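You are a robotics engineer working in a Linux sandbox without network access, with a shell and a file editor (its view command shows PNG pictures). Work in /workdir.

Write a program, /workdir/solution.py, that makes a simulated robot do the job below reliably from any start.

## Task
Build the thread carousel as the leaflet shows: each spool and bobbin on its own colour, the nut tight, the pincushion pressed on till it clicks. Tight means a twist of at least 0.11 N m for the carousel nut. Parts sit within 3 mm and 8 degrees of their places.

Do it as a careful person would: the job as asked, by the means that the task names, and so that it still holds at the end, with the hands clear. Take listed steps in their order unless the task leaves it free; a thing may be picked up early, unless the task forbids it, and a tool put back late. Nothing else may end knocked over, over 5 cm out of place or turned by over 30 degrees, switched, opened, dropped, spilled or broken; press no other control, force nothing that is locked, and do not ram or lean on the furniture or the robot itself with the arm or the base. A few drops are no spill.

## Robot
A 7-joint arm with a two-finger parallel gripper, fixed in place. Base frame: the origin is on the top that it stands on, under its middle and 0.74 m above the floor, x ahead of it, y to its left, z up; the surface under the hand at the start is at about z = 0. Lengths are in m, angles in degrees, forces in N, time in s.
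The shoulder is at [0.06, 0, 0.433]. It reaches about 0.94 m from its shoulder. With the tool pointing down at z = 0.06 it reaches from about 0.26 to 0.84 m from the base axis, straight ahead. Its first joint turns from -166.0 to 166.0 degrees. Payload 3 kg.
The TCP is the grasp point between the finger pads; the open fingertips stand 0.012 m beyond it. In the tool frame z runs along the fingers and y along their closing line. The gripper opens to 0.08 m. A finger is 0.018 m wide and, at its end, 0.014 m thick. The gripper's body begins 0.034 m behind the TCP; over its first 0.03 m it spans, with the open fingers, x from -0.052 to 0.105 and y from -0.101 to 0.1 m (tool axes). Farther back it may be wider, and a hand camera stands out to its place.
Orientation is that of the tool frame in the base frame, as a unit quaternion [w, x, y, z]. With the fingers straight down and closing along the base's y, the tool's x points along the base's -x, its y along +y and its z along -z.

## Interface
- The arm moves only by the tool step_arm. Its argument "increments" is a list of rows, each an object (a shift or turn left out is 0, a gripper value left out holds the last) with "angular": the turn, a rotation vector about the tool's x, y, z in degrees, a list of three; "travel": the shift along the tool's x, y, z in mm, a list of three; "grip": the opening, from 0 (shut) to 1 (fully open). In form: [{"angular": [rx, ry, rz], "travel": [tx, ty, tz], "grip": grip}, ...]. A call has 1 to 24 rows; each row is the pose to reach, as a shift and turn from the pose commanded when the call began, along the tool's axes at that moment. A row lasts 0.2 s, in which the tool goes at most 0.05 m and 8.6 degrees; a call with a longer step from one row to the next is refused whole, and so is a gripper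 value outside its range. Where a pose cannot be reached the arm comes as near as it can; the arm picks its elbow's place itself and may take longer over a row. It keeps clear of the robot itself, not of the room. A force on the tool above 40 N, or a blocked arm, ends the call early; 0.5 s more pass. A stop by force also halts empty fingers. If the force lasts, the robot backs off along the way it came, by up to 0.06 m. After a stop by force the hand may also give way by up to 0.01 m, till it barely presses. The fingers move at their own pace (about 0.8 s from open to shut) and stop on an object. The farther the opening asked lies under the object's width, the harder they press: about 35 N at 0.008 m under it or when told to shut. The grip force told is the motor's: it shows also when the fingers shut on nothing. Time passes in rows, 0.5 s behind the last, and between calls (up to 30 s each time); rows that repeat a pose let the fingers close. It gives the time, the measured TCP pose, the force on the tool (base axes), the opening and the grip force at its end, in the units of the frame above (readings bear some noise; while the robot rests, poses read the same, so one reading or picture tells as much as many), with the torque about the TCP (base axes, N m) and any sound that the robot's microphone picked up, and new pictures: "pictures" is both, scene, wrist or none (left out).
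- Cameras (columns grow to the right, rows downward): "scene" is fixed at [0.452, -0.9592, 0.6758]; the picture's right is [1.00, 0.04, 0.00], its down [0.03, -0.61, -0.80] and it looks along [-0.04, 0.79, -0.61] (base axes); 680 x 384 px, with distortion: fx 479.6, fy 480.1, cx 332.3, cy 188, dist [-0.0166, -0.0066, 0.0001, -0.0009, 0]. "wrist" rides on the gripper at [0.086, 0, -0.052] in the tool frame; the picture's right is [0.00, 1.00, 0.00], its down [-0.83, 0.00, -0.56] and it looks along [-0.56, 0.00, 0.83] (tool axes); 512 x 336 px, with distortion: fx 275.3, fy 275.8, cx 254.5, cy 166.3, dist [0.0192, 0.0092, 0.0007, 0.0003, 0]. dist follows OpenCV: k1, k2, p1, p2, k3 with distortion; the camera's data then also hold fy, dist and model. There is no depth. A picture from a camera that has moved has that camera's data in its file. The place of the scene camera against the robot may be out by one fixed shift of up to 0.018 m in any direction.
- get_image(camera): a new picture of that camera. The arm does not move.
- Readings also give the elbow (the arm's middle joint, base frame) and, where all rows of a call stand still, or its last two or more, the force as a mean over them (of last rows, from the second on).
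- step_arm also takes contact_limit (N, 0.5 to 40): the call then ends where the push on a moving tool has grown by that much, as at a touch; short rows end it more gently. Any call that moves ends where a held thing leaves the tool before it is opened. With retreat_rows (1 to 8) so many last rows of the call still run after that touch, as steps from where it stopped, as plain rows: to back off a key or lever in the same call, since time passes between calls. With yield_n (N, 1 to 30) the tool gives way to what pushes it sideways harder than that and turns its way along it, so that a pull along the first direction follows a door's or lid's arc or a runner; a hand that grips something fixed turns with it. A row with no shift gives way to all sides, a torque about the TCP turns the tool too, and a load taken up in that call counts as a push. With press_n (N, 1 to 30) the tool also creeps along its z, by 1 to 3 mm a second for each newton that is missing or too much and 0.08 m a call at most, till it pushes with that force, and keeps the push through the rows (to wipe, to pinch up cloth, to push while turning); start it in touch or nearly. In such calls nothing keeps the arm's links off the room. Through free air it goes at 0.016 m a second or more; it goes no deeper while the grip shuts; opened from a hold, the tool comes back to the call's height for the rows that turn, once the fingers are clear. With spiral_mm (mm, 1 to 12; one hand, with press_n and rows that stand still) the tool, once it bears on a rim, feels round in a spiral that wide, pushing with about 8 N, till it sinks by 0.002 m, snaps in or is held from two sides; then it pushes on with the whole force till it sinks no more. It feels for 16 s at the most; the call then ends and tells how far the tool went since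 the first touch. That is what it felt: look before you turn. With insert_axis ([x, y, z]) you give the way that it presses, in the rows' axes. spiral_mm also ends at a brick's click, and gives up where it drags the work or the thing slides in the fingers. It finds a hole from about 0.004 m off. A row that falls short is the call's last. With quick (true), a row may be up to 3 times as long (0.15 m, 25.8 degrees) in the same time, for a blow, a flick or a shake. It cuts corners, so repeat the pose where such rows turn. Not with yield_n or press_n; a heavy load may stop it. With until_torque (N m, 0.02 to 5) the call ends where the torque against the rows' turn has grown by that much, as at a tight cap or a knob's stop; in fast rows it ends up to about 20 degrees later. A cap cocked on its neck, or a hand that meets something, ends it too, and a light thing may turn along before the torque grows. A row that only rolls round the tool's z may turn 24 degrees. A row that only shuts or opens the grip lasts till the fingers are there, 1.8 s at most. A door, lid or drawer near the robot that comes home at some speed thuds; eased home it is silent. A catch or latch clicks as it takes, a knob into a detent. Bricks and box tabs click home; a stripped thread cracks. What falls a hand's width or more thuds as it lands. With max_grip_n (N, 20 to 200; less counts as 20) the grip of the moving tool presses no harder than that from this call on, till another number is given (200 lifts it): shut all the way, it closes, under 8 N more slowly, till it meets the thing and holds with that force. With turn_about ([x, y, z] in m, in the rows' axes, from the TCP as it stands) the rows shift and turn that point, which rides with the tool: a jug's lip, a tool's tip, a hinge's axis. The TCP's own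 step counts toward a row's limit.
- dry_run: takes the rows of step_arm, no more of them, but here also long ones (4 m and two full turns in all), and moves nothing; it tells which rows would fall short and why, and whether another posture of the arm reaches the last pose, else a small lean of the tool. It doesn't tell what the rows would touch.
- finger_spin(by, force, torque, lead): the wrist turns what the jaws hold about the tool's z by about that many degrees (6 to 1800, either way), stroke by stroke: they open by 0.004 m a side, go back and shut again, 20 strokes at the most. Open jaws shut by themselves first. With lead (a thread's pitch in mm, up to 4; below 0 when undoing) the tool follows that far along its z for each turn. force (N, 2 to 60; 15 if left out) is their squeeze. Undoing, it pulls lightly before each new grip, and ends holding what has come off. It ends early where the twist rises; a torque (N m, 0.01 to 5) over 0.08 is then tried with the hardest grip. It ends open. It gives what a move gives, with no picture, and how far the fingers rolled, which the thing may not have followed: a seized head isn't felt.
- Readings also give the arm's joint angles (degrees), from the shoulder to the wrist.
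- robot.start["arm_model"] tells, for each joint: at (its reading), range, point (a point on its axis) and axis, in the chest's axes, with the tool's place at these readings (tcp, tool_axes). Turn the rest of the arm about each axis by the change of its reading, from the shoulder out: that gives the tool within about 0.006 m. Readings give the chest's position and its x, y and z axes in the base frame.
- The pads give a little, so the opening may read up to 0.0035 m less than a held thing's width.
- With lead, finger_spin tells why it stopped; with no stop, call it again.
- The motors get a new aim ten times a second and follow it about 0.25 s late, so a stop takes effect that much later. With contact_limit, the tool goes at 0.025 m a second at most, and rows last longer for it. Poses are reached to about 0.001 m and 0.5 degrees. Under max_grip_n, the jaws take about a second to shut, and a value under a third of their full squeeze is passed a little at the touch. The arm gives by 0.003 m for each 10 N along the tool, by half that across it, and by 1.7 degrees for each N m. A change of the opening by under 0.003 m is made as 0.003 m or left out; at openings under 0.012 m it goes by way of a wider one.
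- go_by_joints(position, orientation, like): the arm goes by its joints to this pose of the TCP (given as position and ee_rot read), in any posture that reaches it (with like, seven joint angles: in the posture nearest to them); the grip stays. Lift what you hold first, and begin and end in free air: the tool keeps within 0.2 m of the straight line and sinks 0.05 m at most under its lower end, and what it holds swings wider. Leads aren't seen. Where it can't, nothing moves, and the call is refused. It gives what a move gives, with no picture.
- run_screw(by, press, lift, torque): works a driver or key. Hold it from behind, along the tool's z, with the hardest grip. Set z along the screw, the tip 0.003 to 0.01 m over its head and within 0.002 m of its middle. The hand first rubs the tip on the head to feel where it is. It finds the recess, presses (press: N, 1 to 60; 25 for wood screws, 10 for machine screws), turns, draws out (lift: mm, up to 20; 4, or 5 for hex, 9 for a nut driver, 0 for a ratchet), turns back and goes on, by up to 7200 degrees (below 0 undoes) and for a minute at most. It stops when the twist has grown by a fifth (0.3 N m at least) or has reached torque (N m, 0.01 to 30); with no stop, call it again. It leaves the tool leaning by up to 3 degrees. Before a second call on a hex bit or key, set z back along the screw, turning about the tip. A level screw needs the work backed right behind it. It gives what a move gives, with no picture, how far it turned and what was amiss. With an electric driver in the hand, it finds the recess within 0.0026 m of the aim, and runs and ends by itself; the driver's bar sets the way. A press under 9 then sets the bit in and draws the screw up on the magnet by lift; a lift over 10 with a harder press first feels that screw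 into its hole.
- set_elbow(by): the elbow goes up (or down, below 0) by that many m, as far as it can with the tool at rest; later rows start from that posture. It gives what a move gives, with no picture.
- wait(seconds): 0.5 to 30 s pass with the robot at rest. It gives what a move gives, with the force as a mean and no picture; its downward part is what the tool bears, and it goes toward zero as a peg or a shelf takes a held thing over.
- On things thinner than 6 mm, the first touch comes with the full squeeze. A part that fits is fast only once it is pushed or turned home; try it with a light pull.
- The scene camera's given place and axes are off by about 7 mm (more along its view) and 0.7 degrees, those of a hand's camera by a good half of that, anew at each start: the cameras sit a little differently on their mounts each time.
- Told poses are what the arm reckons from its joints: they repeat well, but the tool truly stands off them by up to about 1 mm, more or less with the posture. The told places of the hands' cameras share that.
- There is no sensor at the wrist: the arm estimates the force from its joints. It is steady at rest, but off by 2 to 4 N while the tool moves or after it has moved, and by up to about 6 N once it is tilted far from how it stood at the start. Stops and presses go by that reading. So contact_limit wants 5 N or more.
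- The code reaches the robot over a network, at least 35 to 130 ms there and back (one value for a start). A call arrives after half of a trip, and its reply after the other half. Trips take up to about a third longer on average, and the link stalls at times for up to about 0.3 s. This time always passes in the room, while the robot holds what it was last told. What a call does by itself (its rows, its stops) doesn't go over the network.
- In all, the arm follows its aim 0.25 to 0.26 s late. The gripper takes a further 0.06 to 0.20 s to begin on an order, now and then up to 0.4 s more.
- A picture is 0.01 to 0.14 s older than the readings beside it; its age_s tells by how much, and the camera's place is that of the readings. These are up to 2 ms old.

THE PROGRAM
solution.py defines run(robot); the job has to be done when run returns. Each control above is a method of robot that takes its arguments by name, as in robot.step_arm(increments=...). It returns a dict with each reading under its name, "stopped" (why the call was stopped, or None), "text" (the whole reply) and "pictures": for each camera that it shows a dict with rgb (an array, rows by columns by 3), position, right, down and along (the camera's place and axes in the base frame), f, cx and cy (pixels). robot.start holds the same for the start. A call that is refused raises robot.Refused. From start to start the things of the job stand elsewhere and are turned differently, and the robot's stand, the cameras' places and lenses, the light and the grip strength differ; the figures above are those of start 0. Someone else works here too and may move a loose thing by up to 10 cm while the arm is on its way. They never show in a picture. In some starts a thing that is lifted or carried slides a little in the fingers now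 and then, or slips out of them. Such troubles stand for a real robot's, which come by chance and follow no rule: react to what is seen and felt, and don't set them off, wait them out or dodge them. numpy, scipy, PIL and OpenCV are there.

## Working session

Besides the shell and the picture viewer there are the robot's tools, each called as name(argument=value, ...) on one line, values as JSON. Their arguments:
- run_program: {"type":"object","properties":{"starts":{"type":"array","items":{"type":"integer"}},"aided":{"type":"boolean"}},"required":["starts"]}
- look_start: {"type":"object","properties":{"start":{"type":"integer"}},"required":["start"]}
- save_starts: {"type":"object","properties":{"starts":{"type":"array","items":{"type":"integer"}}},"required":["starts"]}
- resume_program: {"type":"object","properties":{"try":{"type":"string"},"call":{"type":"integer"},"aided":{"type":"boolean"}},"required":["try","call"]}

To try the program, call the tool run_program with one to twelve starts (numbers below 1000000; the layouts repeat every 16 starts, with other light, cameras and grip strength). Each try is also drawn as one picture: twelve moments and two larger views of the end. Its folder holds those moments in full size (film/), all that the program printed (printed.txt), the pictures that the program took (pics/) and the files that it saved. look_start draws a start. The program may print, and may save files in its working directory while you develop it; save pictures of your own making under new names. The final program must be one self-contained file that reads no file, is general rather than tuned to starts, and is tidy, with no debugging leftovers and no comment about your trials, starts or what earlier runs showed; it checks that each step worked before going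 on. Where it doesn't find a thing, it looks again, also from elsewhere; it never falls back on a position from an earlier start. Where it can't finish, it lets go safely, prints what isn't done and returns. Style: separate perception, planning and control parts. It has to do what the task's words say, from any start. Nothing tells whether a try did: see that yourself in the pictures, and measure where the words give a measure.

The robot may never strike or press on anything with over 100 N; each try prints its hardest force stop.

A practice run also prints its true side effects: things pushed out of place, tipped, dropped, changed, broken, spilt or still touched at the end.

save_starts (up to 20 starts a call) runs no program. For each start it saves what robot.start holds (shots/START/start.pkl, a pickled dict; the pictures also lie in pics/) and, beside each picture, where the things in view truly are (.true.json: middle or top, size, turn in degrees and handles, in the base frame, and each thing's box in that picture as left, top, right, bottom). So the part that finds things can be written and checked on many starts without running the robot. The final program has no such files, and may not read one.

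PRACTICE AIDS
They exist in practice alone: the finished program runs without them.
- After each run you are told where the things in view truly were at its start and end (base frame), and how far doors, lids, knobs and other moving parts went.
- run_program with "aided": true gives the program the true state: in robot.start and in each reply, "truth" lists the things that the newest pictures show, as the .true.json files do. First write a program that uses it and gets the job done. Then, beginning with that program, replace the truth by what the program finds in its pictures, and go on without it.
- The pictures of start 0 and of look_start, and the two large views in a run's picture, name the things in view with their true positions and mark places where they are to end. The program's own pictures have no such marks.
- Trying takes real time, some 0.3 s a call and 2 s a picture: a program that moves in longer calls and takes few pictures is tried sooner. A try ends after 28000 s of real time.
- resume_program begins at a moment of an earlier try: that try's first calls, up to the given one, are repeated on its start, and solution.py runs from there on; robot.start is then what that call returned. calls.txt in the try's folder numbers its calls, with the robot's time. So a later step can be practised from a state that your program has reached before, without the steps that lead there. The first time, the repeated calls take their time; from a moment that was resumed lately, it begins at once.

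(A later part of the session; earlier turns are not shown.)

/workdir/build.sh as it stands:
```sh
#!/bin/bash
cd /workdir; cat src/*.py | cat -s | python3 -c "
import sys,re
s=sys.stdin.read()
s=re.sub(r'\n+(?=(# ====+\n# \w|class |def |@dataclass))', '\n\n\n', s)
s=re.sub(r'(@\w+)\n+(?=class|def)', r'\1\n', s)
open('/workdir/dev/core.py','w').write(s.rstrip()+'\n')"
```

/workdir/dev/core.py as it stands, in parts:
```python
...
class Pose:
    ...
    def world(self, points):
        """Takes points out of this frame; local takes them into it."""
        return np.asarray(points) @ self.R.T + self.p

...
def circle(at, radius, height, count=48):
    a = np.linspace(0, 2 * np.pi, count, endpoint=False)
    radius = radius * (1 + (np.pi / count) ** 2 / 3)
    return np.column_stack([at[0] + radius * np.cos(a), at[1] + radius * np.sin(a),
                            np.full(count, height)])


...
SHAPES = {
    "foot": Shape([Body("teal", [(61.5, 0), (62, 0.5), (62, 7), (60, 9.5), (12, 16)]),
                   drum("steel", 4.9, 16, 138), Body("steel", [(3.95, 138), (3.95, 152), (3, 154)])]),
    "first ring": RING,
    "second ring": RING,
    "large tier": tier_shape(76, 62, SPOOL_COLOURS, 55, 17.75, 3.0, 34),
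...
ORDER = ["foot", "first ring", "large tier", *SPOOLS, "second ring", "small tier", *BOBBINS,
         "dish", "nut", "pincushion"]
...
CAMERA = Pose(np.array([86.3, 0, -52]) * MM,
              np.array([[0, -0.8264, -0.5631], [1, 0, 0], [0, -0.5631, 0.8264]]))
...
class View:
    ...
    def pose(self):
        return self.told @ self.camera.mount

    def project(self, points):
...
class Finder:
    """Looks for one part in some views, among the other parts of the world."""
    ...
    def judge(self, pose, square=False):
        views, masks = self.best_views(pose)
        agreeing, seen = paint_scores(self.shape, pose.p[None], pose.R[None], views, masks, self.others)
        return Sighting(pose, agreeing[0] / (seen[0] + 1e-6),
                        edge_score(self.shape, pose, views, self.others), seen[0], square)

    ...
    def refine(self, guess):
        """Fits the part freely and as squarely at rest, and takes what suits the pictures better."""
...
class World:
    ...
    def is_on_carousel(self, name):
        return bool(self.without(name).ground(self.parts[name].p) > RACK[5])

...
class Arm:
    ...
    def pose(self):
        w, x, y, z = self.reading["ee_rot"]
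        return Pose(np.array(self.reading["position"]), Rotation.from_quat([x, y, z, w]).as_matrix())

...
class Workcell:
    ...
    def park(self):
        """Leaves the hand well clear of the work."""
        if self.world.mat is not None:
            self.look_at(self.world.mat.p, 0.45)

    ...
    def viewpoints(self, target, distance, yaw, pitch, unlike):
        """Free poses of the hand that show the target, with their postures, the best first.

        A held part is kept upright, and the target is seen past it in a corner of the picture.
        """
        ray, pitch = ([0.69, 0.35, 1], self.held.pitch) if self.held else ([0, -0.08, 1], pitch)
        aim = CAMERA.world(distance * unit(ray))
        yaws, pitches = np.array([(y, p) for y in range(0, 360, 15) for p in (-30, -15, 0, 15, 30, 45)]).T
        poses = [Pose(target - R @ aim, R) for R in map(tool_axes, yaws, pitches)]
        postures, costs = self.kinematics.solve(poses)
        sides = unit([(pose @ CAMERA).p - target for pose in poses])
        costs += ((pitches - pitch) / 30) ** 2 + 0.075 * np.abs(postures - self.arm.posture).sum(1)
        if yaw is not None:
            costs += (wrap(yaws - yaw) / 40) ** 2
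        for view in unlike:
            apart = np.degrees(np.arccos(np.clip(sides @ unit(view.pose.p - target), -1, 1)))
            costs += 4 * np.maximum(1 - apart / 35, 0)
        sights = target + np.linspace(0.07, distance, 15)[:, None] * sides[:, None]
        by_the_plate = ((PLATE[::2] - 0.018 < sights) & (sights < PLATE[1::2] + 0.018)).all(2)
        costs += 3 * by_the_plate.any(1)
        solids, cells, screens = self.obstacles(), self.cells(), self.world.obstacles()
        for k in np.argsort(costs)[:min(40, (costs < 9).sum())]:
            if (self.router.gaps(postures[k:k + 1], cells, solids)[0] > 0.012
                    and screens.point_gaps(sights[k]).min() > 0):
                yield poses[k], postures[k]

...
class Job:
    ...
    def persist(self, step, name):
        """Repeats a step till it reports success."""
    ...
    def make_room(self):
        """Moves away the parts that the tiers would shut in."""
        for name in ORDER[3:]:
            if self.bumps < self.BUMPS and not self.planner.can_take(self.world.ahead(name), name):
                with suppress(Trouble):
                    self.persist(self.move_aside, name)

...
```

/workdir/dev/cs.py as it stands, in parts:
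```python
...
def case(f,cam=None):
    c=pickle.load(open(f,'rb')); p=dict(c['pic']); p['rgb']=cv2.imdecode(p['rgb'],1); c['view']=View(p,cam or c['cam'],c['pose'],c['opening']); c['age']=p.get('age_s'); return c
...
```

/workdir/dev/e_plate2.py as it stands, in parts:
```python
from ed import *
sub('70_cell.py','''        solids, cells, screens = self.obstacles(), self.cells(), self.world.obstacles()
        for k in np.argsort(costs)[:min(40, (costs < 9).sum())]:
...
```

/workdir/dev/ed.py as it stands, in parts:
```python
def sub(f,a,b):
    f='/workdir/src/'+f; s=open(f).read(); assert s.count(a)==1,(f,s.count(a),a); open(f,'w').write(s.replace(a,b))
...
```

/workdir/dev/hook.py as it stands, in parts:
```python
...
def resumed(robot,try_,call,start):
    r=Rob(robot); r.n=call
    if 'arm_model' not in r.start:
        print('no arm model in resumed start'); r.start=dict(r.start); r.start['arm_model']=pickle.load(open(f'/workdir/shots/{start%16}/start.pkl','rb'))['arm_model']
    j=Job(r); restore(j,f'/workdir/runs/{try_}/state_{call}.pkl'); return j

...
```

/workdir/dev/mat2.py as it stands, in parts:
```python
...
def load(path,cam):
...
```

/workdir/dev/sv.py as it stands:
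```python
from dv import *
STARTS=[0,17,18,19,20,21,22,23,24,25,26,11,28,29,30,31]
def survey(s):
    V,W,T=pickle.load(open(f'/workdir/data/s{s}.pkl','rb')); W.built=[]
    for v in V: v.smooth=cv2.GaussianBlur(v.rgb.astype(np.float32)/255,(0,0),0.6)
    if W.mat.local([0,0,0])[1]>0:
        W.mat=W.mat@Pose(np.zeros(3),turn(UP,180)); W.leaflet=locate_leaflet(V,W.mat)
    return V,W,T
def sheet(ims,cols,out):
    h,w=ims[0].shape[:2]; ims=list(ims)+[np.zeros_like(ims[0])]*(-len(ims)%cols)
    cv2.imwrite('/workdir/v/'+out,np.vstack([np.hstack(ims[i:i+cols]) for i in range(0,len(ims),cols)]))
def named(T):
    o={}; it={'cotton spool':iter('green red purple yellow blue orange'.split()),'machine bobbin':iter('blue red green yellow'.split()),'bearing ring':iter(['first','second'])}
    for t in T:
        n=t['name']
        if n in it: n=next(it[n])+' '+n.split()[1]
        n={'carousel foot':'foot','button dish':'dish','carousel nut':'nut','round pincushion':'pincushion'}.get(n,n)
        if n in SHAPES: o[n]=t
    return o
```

View /workdir/runs/071_start1039/film.png

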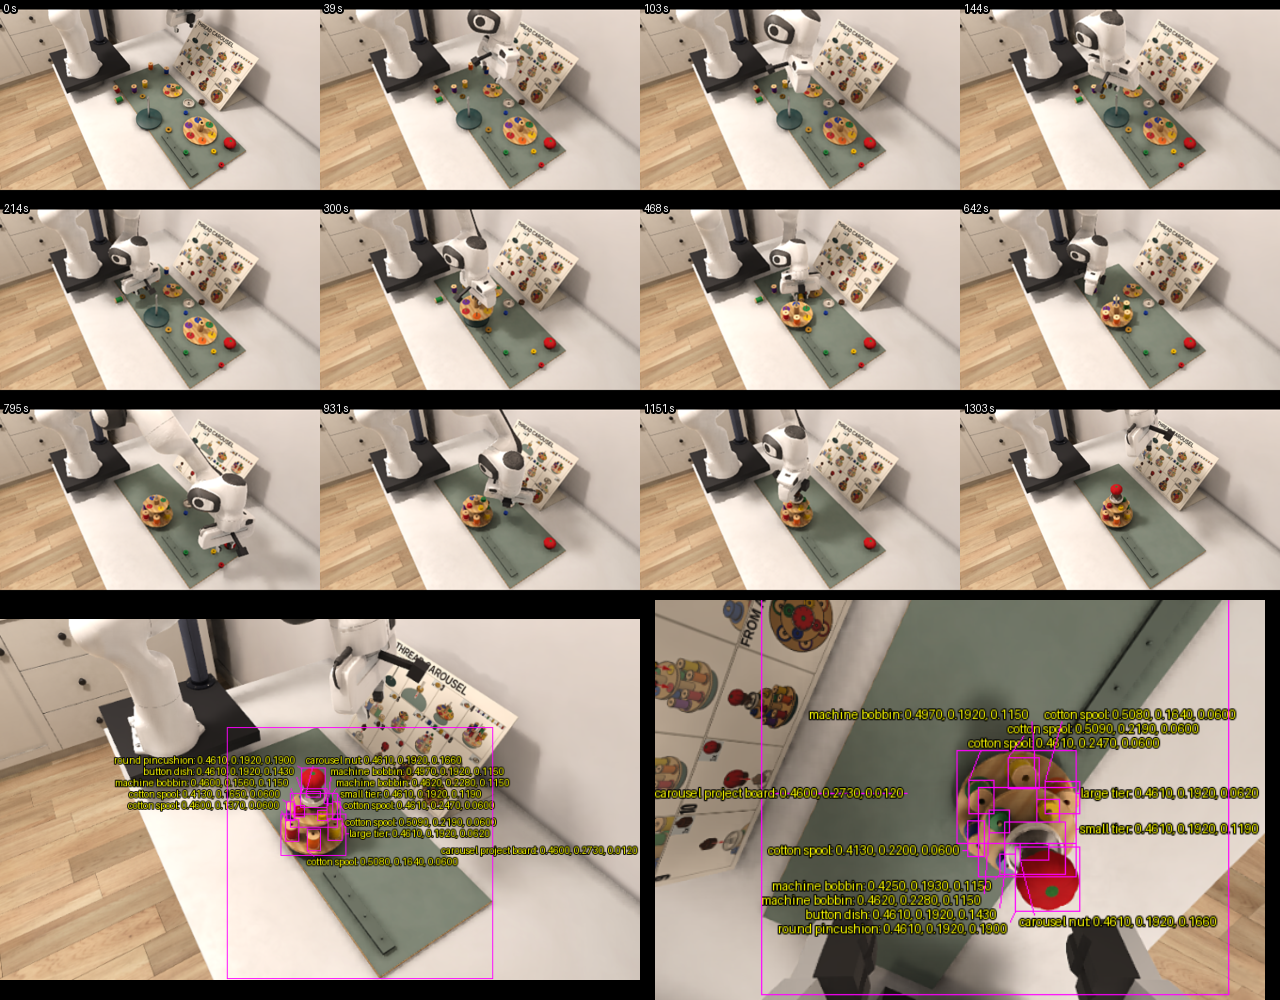

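```bash
cd /workdir && sed -n 1,30p runs/070_start1039/log.txt | cut -c1-170; ls runs/070_start1039/state_* | sed 's/.*state_//' | sort -n | tr '\n' ' '; sed -n 55,80p runs/070_start1039/calls.txt | cut -c1-140
```

```text
 171 stock #30 mount [-4.  -2.9  4.7]
 171 == stand #30
 180  inspect foot [452.1 155.9  85. ] tilt 0 err -
 180 == aside foot #34
 181  pick psi -0  c0.0(y173 p0 r0 o23)
 185  confirm [-0.2  0.1  0.1] - #38
 197  in hand [ 0.4  0.1 53.5] told [ 0.3 -0.2  0.1] d [-0.   0.1  0.5] psi 0.4 y -0.0 p0.86 e0.84 s1.0 o9.7 err - #46
 200  let go at [461.2 194.1  85.1] F [-1.2, 0.6, -10.2] #47
 202 == stand #49
 207  inspect foot [461.4 194.1  85. ] tilt 0 err -
 213 == aside red spool #53
 220  inspect red spool [202.6 104.1  24.7] tilt 16 err -
 245  pick psi 34  c2.1(y-21 p45 r6 o42)
 250  confirm None None #64
 250 !! red spool: the red spool has moved
 250 == aside red spool #64
 267  find again red spool #75
 276  found again red spool [136.2  80.4  21. ]
 283  find again red spool #84
 294  found again red spool [135.8  80.   21. ]
 294 !! red spool: the red spool cannot be made out
 294 == aside red spool #88
 300  find again red spool #94
 308  found again red spool [136.  80.  21.]
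 314  find again red spool #104
 322  found again red spool [135.9  80.1  21. ]
 328  find again red spool #114
 334  found again red spool [135.8  79.7  21. ]
 334 !! red spool: the red spool cannot be made out
 334 == aside red spool #118
30.pkl 34.pkl 49.pkl 53.pkl 64.pkl 88.pkl 118.pkl 150.pkl 184.pkl 214.pkl 244.pkl 278.pkl 310.pkl 342.pkl 374.pkl 406.pkl 419.pkl 421.pkl 441.pkl 444.pkl 467.pkl 484.pkl 501.pkl 516.pkl 547.pkl 579.pkl 613.pkl 645.pkl 677.pkl 708.pkl 740.pkl 774.pkl 805.pkl 837.pkl 873.pkl 55 129.9 s go_by_joints
56 130.7 s step_arm
57 135.8 s go_by_joints
58 136.5 s step_arm
59 143.2 s step_arm
60 148.3 s go_by_joints
61 149.4 s go_by_joints
62 150.7 s step_arm
63 150.8 s dry_run
64 151.5 s step_arm
65 152.8 s step_arm
66 154.6 s go_by_joints
67 155.3 s step_arm
68 160.4 s go_by_joints
69 161.2 s step_arm
70 167.4 s go_by_joints
71 168.6 s step_arm
72 169.3 s step_arm
73 170.6 s step_arm
74 172.2 s go_by_joints
75 172.9 s step_arm
76 174.9 s go_by_joints
77 175.7 s step_arm
78 180.7 s go_by_joints
79 181.4 s step_arm
80 187.5 s go_by_joints
```

```bash
cd /workdir && cat > solution.py <<'EOF'
import sys; sys.path.insert(0,'/workdir/dev')
import hook
from core import *
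def run(robot):
    j=hook.resumed(robot,'070_start1039',64,1039)
    j.make_room()
    for name in ORDER[1:4]:
        j.persist(j.build,name)
    j.cell.park()
EOF
```

```text
(no output)
```

resume_program(try="070_start1039", call=64)

```text
start 1039: the program crashed; ended at 1741 s after 816 calls; force stops 0; side effects: none; picture: runs/072_start1039/film.png
truly, at the start (base frame, m): carousel foot middle [0.452, 0.156, 0.085], turned 88.0 degrees; bearing ring middle [0.309, 0.2, 0.012], turned -99.0 degrees; bearing ring middle [0.553, 0.199, 0.012], turned 126.0 degrees; large tier middle [0.63, 0.318, 0.039], turned 0.0 degrees; cotton spool middle [0.267, 0.086, 0.014], turned -1.0 degrees; cotton spool middle [0.202, 0.104, 0.024], turned 92.0 degrees; cotton spool middle [0.253, 0.182, 0.029], turned 55.0 degrees; cotton spool middle [0.25, 0.248, 0.029], turned -60.0 degrees; cotton spool middle [0.217, 0.409, 0.029], turned 118.0 degrees; cotton spool middle [0.133, 0.353, 0.029], turned -73.0 degrees; small tier middle [0.355, 0.358, 0.026], turned 0.0 degrees; machine bobbin middle [0.516, 0.324, 0.014], turned 48.0 degrees; machine bobbin middle [0.804, 0.283, 0.014], turned -145.0 degrees; machine bobbin middle [0.686, 0.196, 0.014], turned -120.0 degrees; machine bobbin middle [0.743, 0.297, 0.014], turned 31.0 degrees; button dish middle [0.475, 0.373, 0.014], turned 0.0 degrees
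truly, at the end (base frame, m): carousel foot middle [0.461, 0.194, 0.085], turned -51.0 degrees; bearing ring middle [0.553, 0.199, 0.011], turned 126.0 degrees; large tier middle [0.461, 0.194, 0.062], turned 0.0 degrees; cotton spool middle [0.267, 0.086, 0.014], turned -1.0 degrees; cotton spool middle [0.136, 0.08, 0.021], turned 64.0 degrees; cotton spool middle [0.253, 0.182, 0.028], turned 55.0 degrees; cotton spool middle [0.25, 0.248, 0.028], turned -60.0 degrees; cotton spool middle [0.217, 0.409, 0.028], turned 118.0 degrees; cotton spool middle [0.133, 0.353, 0.028], turned -73.0 degrees; small tier middle [0.355, 0.358, 0.025], turned 0.0 degrees; machine bobbin middle [0.516, 0.324, 0.013], turned 48.0 degrees; machine bobbin middle [0.804, 0.283, 0.013], turned -145.0 degrees; machine bobbin middle [0.686, 0.196, 0.013], turned -120.0 degrees; machine bobbin middle [0.743, 0.297, 0.013], turned 31.0 degrees; button dish middle [0.475, 0.373, 0.013], turned 0.0 degrees; carousel nut middle [0.503, 0.435, 0.016], turned -17.0 degrees
Traceback (most recent call last):
  File "solution.py", line 8, in run
    j.persist(j.build,name)
    ~~~~~~~~~^^^^^^^^^^^^^^
  File "/workdir/dev/core.py", line 2597, in persist
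    raise Trouble(f"no attempt at the {name} succeeded")
core.Trouble: no attempt at the red spool succeeded
```

```bash
cd /workdir && sed -n 1,24p runs/072_start1039/log.txt | cut -c1-170; grep '!!' runs/072_start1039/log.txt | cut -c6- | sort | uniq -c; ls runs/072_start1039/cases | head -12
```

```text
  51 == aside red spool #64
  62  find again red spool #75
  67  found again red spool [136.2  80.1  21. ]
  71  find again red spool #84
  76  found again red spool [135.9  80.   21. ]
  76 !! red spool: the red spool cannot be made out
  76 == aside red spool #88
  81  find again red spool #94
  85  found again red spool [135.4  79.8  21. ]
  89  find again red spool #104
  93  found again red spool [135.6  79.5  21. ]
  98  find again red spool #114
 101  found again red spool [136.1  80.   21. ]
 101 !! red spool: the red spool cannot be made out
 101 == aside red spool #118
 107  find again red spool #124
 110  found again red spool [135.5  79.6  21. ]
 116  find again red spool #134
 120  found again red spool [135.6  79.6  21. ]
 124  find again red spool #144
 129  found again red spool [135.6  79.7  21. ]
 129 !! red spool: the red spool cannot be made out
 129 == aside red spool #148
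 133  find again red spool #154
      2 !! first ring: the first ring slipped out of the fingers
     24 !! red spool: the red spool cannot be made out
0067.pkl
0069.pkl
0072.pkl
0075.pkl
0077.pkl
0079.pkl
0081.pkl
0084.pkl
0086.pkl
0088.pkl
0091.pkl
0094.pkl
```

```bash
cd /workdir/dev && cat > u5.py <<'EOF'
import pickle,glob,sys
from core import *
from cs import case
cs=[case('/workdir/runs/072_start1039/cases/%04d.pkl'%n) for n in (86,88)]
w=cs[1]['world']; views=[c['view'] for c in cs]; n='red spool'
def S(s): return 'p%.2f e%.2f s%.1f'%(s.paint,s.edges,s.seen)
print(w.is_on_carousel(n))
for vs in (views,views[:1],views[1:]):
    f=Finder(w,n,vs); s=f.judge(w.parts[n]); r=f.refine(w.parts[n]); print(S(s),S(r),r.pose.p,vs[0].pose.p)
f=Finder(w,n,views)
ims=[]
for v,m in zip(views,f.masks):
    im=np.uint8(255*(v.rgb[...,::-1]/255)**0.6); im=np.uint8(im*(0.5+0.5*m[...,None]))
    im=cv2.resize(im,None,fx=1.25,fy=1.25)
    for p in v.project(w.parts[n].world(SHAPES[n].points[::6])): cv2.circle(im,tuple(np.int32(1.25*p)),1,(0,255,0),-1)
    ims.append(im)
cv2.imwrite('/tmp/u.png',np.hstack(ims))
EOF
python u5.py; cat ../src/20_view.py | sed -n 1,83p
```

```text
False
p0.58 e0.78 s3.9 p0.59 e0.78 s3.9 [0.13588263 0.07994915 0.02099142] [0.42627746 0.08371803 0.18746985]
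p0.53 e0.77 s2.0 p0.54 e0.76 s2.0 [0.13584159 0.07990177 0.02100065] [0.42627746 0.08371803 0.18746985]
p0.63 e0.72 s2.0 p0.64 e0.72 s2.0 [0.13622581 0.08038371 0.02099848] [0.33861414 0.2883651  0.18750233]

# =============================================================================
# Perception: pictures
# =============================================================================

class Camera:
    """What is learnt about one camera: how it truly sits on its mount, and what it sees as white."""

    def __init__(self):
        self.mount = Pose(np.zeros(3))
        self.white = np.ones(3, np.float32)


class View:
    """One picture with its geometry. For the hand's camera, the tool's pose and opening are given."""

    def __init__(self, picture, camera, tool=None, opening=None):
        self.camera, self.tool = camera, tool
        self.rgb = np.asarray(picture["rgb"])
        self.size = np.array(self.rgb.shape[1::-1])
        u, _, vt = np.linalg.svd(np.column_stack([picture[k] for k in ("right", "down", "along")]))
        self.told = tool @ CAMERA if tool else Pose(np.array(picture["position"], float), u @ vt)
        self.f = np.array([picture["f"], picture.get("fy", picture["f"])])
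        self.centre = np.array([picture["cx"], picture["cy"]])
        self.dist = np.array(picture.get("dist", np.zeros(5)), float)
        self.smooth = cv2.GaussianBlur(self.rgb.astype(np.float32) / 255, (0, 0), 0.6)
        self.cache = {}
        self.open = np.zeros(self.rgb.shape[:2], np.uint8)
        self.open[2:-2, 2:-2] = 1
        if tool:
            for box in finger_boxes(opening):
                outward = [0, 0, 0, 2 * MM, 0, 0] if box[3] > 0 else [0, 0, -2 * MM, 0, 0, 0]
                self.fill(self.open, self.tool.world(corners(box + outward)), 0)

    @property
    def pose(self):
        return self.told @ self.camera.mount

    def project(self, points):
        q = self.pose.local(points)
        xy = q[..., :2] / np.maximum(q[..., 2:], 1e-3)
        x, y = xy[..., 0], xy[..., 1]
        r2 = np.minimum(x * x + y * y, 3.0)
        k1, k2, p1, p2, k3 = self.dist
        bend = np.stack([2 * p1 * x * y + p2 * (r2 + 2 * x * x),
                         2 * p2 * x * y + p1 * (r2 + 2 * y * y)], -1)
        radial = 1 + r2 * (k1 + r2 * (k2 + r2 * k3))
        return np.clip((xy * radial[..., None] + bend) * self.f + self.centre, -1e4, 1e4)

    def rays(self, pixels):
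        xy = cv2.undistortPoints(((np.reshape(pixels, (-1, 1, 2)) - self.centre) / self.f),
                                 np.eye(3), self.dist)[:, 0]
        return unit(np.column_stack([xy, np.ones(len(xy))])) @ self.pose.R.T

    def at_height(self, pixels, z):
        """Where the pixels' rays come down to this height."""
        rays, eye = self.rays(pixels), self.pose.p
        return eye + rays * (z - eye[2]) / np.minimum(rays[:, 2:], -0.05)

    def fill(self, mask, points, value):
        """Paints the outline of a convex thing."""
        points = points[self.pose.local(points)[:, 2] > 0.01]
        if len(points) > 2:
            hull = cv2.convexHull(self.project(points).astype(np.float32))
            cv2.fillConvexPoly(mask, np.int32(hull * 16), value, cv2.LINE_8, 4)

    def shows(self, pixels):
        at = np.clip(np.rint(pixels).astype(int), 0, self.size - 1)
        return self.open[at[..., 1], at[..., 0]] > 0

    def sample(self, image, pixels):
        pixels = np.asarray(pixels, np.float32)
        flat = pixels.reshape(-1, pixels.shape[-2], 2)
        values = cv2.remap(image, flat, None, cv2.INTER_LINEAR, borderMode=cv2.BORDER_REPLICATE)
        return values.reshape(pixels.shape[:-1] + image.shape[2:])

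    def channels(self):
        """Lightness and two colour differences, in which edges are measured."""
        if "channels" not in self.cache:
            mix = np.array([[1 / 3, 1 / 3, 1 / 3], [1, -1, 0], [0.5, 0.5, -1]], np.float32)
            self.cache["channels"] = self.smooth @ mix.T
        return self.cache["channels"]
```

View /tmp/u.png

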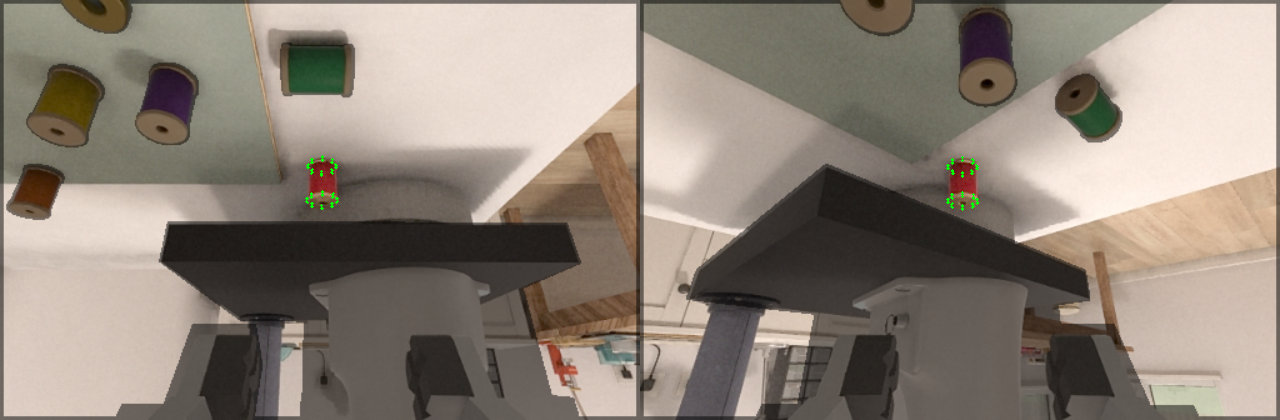

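```bash
cd /workdir/dev && for n in 67 69 72 75 77 79 81 84 86 88 91 94; do python - <<EOF
import pickle
from core import *
c=pickle.load(open('/workdir/runs/072_start1039/cases/%04d.pkl'%$n,'rb')); print($n,[s for s in c['stack'] if s in('inspect','find_again','sweep','views_of')],np.round((c['pose']@CAMERA).p,3),np.round(c['world'].parts['red spool'].p,3))
EOF
done; sed -i 's/for n in (86,88)/for n in (77,79)/' u5.py; python u5.py
```

```text
67 ['views_of', 'inspect'] [0.203 0.105 0.209] [0.203 0.104 0.025]
69 ['views_of', 'inspect'] [0.341 0.183 0.118] [0.203 0.104 0.025]
72 ['views_of', 'inspect'] [0.178 0.105 0.199] [0.136 0.08  0.021]
75 ['views_of', 'inspect'] [0.184 0.068 0.199] [0.136 0.08  0.021]
77 ['views_of', 'find_again', 'inspect'] [0.429 0.08  0.193] [0.136 0.08  0.021]
79 ['views_of', 'find_again', 'inspect'] [0.343 0.288 0.192] [0.136 0.08  0.021]
81 ['views_of', 'inspect'] [0.179 0.104 0.199] [0.136 0.08  0.021]
84 ['views_of', 'inspect'] [0.183 0.067 0.199] [0.136 0.08  0.021]
86 ['views_of', 'find_again', 'inspect'] [0.429 0.08  0.192] [0.136 0.08  0.021]
88 ['views_of', 'find_again', 'inspect'] [0.344 0.288 0.192] [0.136 0.08  0.021]
91 ['views_of', 'inspect'] [0.178 0.105 0.199] [0.136 0.08  0.021]
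94 ['views_of', 'inspect'] [0.183 0.067 0.199] [0.136 0.08  0.021]
False
p0.56 e0.78 s3.9 p0.55 e0.80 s3.9 [0.13618499 0.08013791 0.02099732] [0.42638603 0.08406317 0.18803998]
p0.54 e0.77 s2.0 p0.55 e0.77 s2.0 [0.13592463 0.08009485 0.02099988] [0.42638603 0.08406317 0.18803998]
p0.58 e0.71 s2.0 p0.57 e0.74 s2.0 [0.13635684 0.08027584 0.02099806] [0.33834929 0.28871847 0.18774355]
```

View /tmp/u.png

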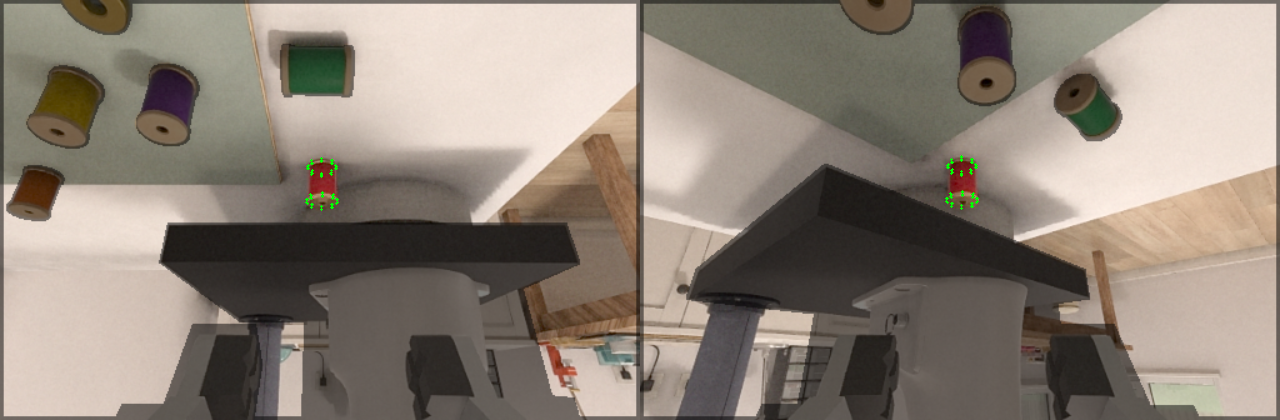

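```bash
cd /workdir/dev && cat > e_plate3.py <<'EOF'
from ed import *
sub('70_cell.py','''        costs += 3 * by_the_plate.any(1)
''','''        costs[by_the_plate.any(1)] = np.inf
''')
EOF
PYTHONPATH=. python e_plate3.py; cd ..; ./build.sh; cat > solution.py <<'EOF'
import sys; sys.path.insert(0,'/workdir/dev')
import hook
from core import *
def run(robot):
    j=hook.resumed(robot,'070_start1039',64,1039)
    j.ROUNDS=4
    try:
        j.make_room()
        j.cell.park()
    except Trouble as t: print(t)
EOF
```

```text
(no output)
```

resume_program(try="070_start1039", call=64)

```text
start 1039: the program ran to its end; ended at 239 s after 29 calls; force stops 0; side effects: none; picture: runs/073_start1039/film.png
truly, at the start (base frame, m): carousel foot middle [0.452, 0.156, 0.085], turned 88.0 degrees; bearing ring middle [0.309, 0.2, 0.012], turned -99.0 degrees; bearing ring middle [0.553, 0.199, 0.012], turned 126.0 degrees; large tier middle [0.63, 0.318, 0.039], turned 0.0 degrees; cotton spool middle [0.267, 0.086, 0.014], turned -1.0 degrees; cotton spool middle [0.202, 0.104, 0.024], turned 92.0 degrees; cotton spool middle [0.253, 0.182, 0.029], turned 55.0 degrees; cotton spool middle [0.25, 0.248, 0.029], turned -60.0 degrees; cotton spool middle [0.217, 0.409, 0.029], turned 118.0 degrees; cotton spool middle [0.133, 0.353, 0.029], turned -73.0 degrees; small tier middle [0.355, 0.358, 0.026], turned 0.0 degrees; machine bobbin middle [0.516, 0.324, 0.014], turned 48.0 degrees; machine bobbin middle [0.804, 0.283, 0.014], turned -145.0 degrees; machine bobbin middle [0.686, 0.196, 0.014], turned -120.0 degrees; machine bobbin middle [0.743, 0.297, 0.014], turned 31.0 degrees; button dish middle [0.475, 0.373, 0.014], turned 0.0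 degrees
truly, at the end (base frame, m): carousel foot middle [0.461, 0.194, 0.085], turned -51.0 degrees; bearing ring middle [0.309, 0.2, 0.011], turned -99.0 degrees; bearing ring middle [0.553, 0.199, 0.011], turned 126.0 degrees; large tier middle [0.63, 0.318, 0.038], turned 0.0 degrees; cotton spool middle [0.267, 0.086, 0.014], turned -1.0 degrees; cotton spool middle [0.27, 0.312, 0.028], turned 49.0 degrees; cotton spool middle [0.253, 0.182, 0.028], turned 55.0 degrees; cotton spool middle [0.25, 0.248, 0.028], turned -60.0 degrees; cotton spool middle [0.217, 0.409, 0.028], turned 118.0 degrees; cotton spool middle [0.133, 0.353, 0.028], turned -73.0 degrees; small tier middle [0.355, 0.358, 0.025], turned 0.0 degrees; machine bobbin middle [0.516, 0.324, 0.013], turned 48.0 degrees; machine bobbin middle [0.804, 0.283, 0.013], turned -145.0 degrees; machine bobbin middle [0.686, 0.196, 0.013], turned -120.0 degrees; machine bobbin middle [0.743, 0.297, 0.013], turned 31.0 degrees; button dish middle [0.475, 0.373, 0.013], turned 0.0 degrees
```

```bash
cd /workdir; d=$(ls -d runs/*1039 | tail -1); echo $d; head -50 $d/log.txt | cut -c1-170
```

```text
runs/073_start1039
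   2 == aside red spool #64
  12  inspect red spool [135.7  80.1  21. ] tilt 0 err -
  35  pick psi 65  c6.1(y4 p65 r0 o42)
  41  confirm [0.5 0.3 0.1] - #78
  56  in hand [-16.3   0.1  11.6] told [-0.2 -0.1  0.2] d [-0.8  0.1  0.4] psi 64.8 y 0.0 p0.90 e0.73 s0.8 o27.3 err - #88
  57  let go at [268.1 311.3  29.6] F [-0.7, -0.9, 0.5] #89
```

```bash
cd /workdir && ./build.sh && cp dev/core.py solution.py && cp -r src src_2345 && awk 'length>110' solution.py; python -m pyflakes solution.py 2>&1 | head; wc -l solution.py; grep -nE 'open\(|import ' solution.py
```

```text
python3.13: No module named pyflakes
2676 solution.py
10:from contextlib import suppress
11:from copy import copy
12:from dataclasses import dataclass, field, replace
13:from functools import lru_cache
14:from itertools import cycle, product
16:import cv2
17:import numpy as np
18:from scipy.linalg import block_diag
19:from scipy.sparse.csgraph import dijkstra
20:from scipy.spatial.transform import Rotation
```

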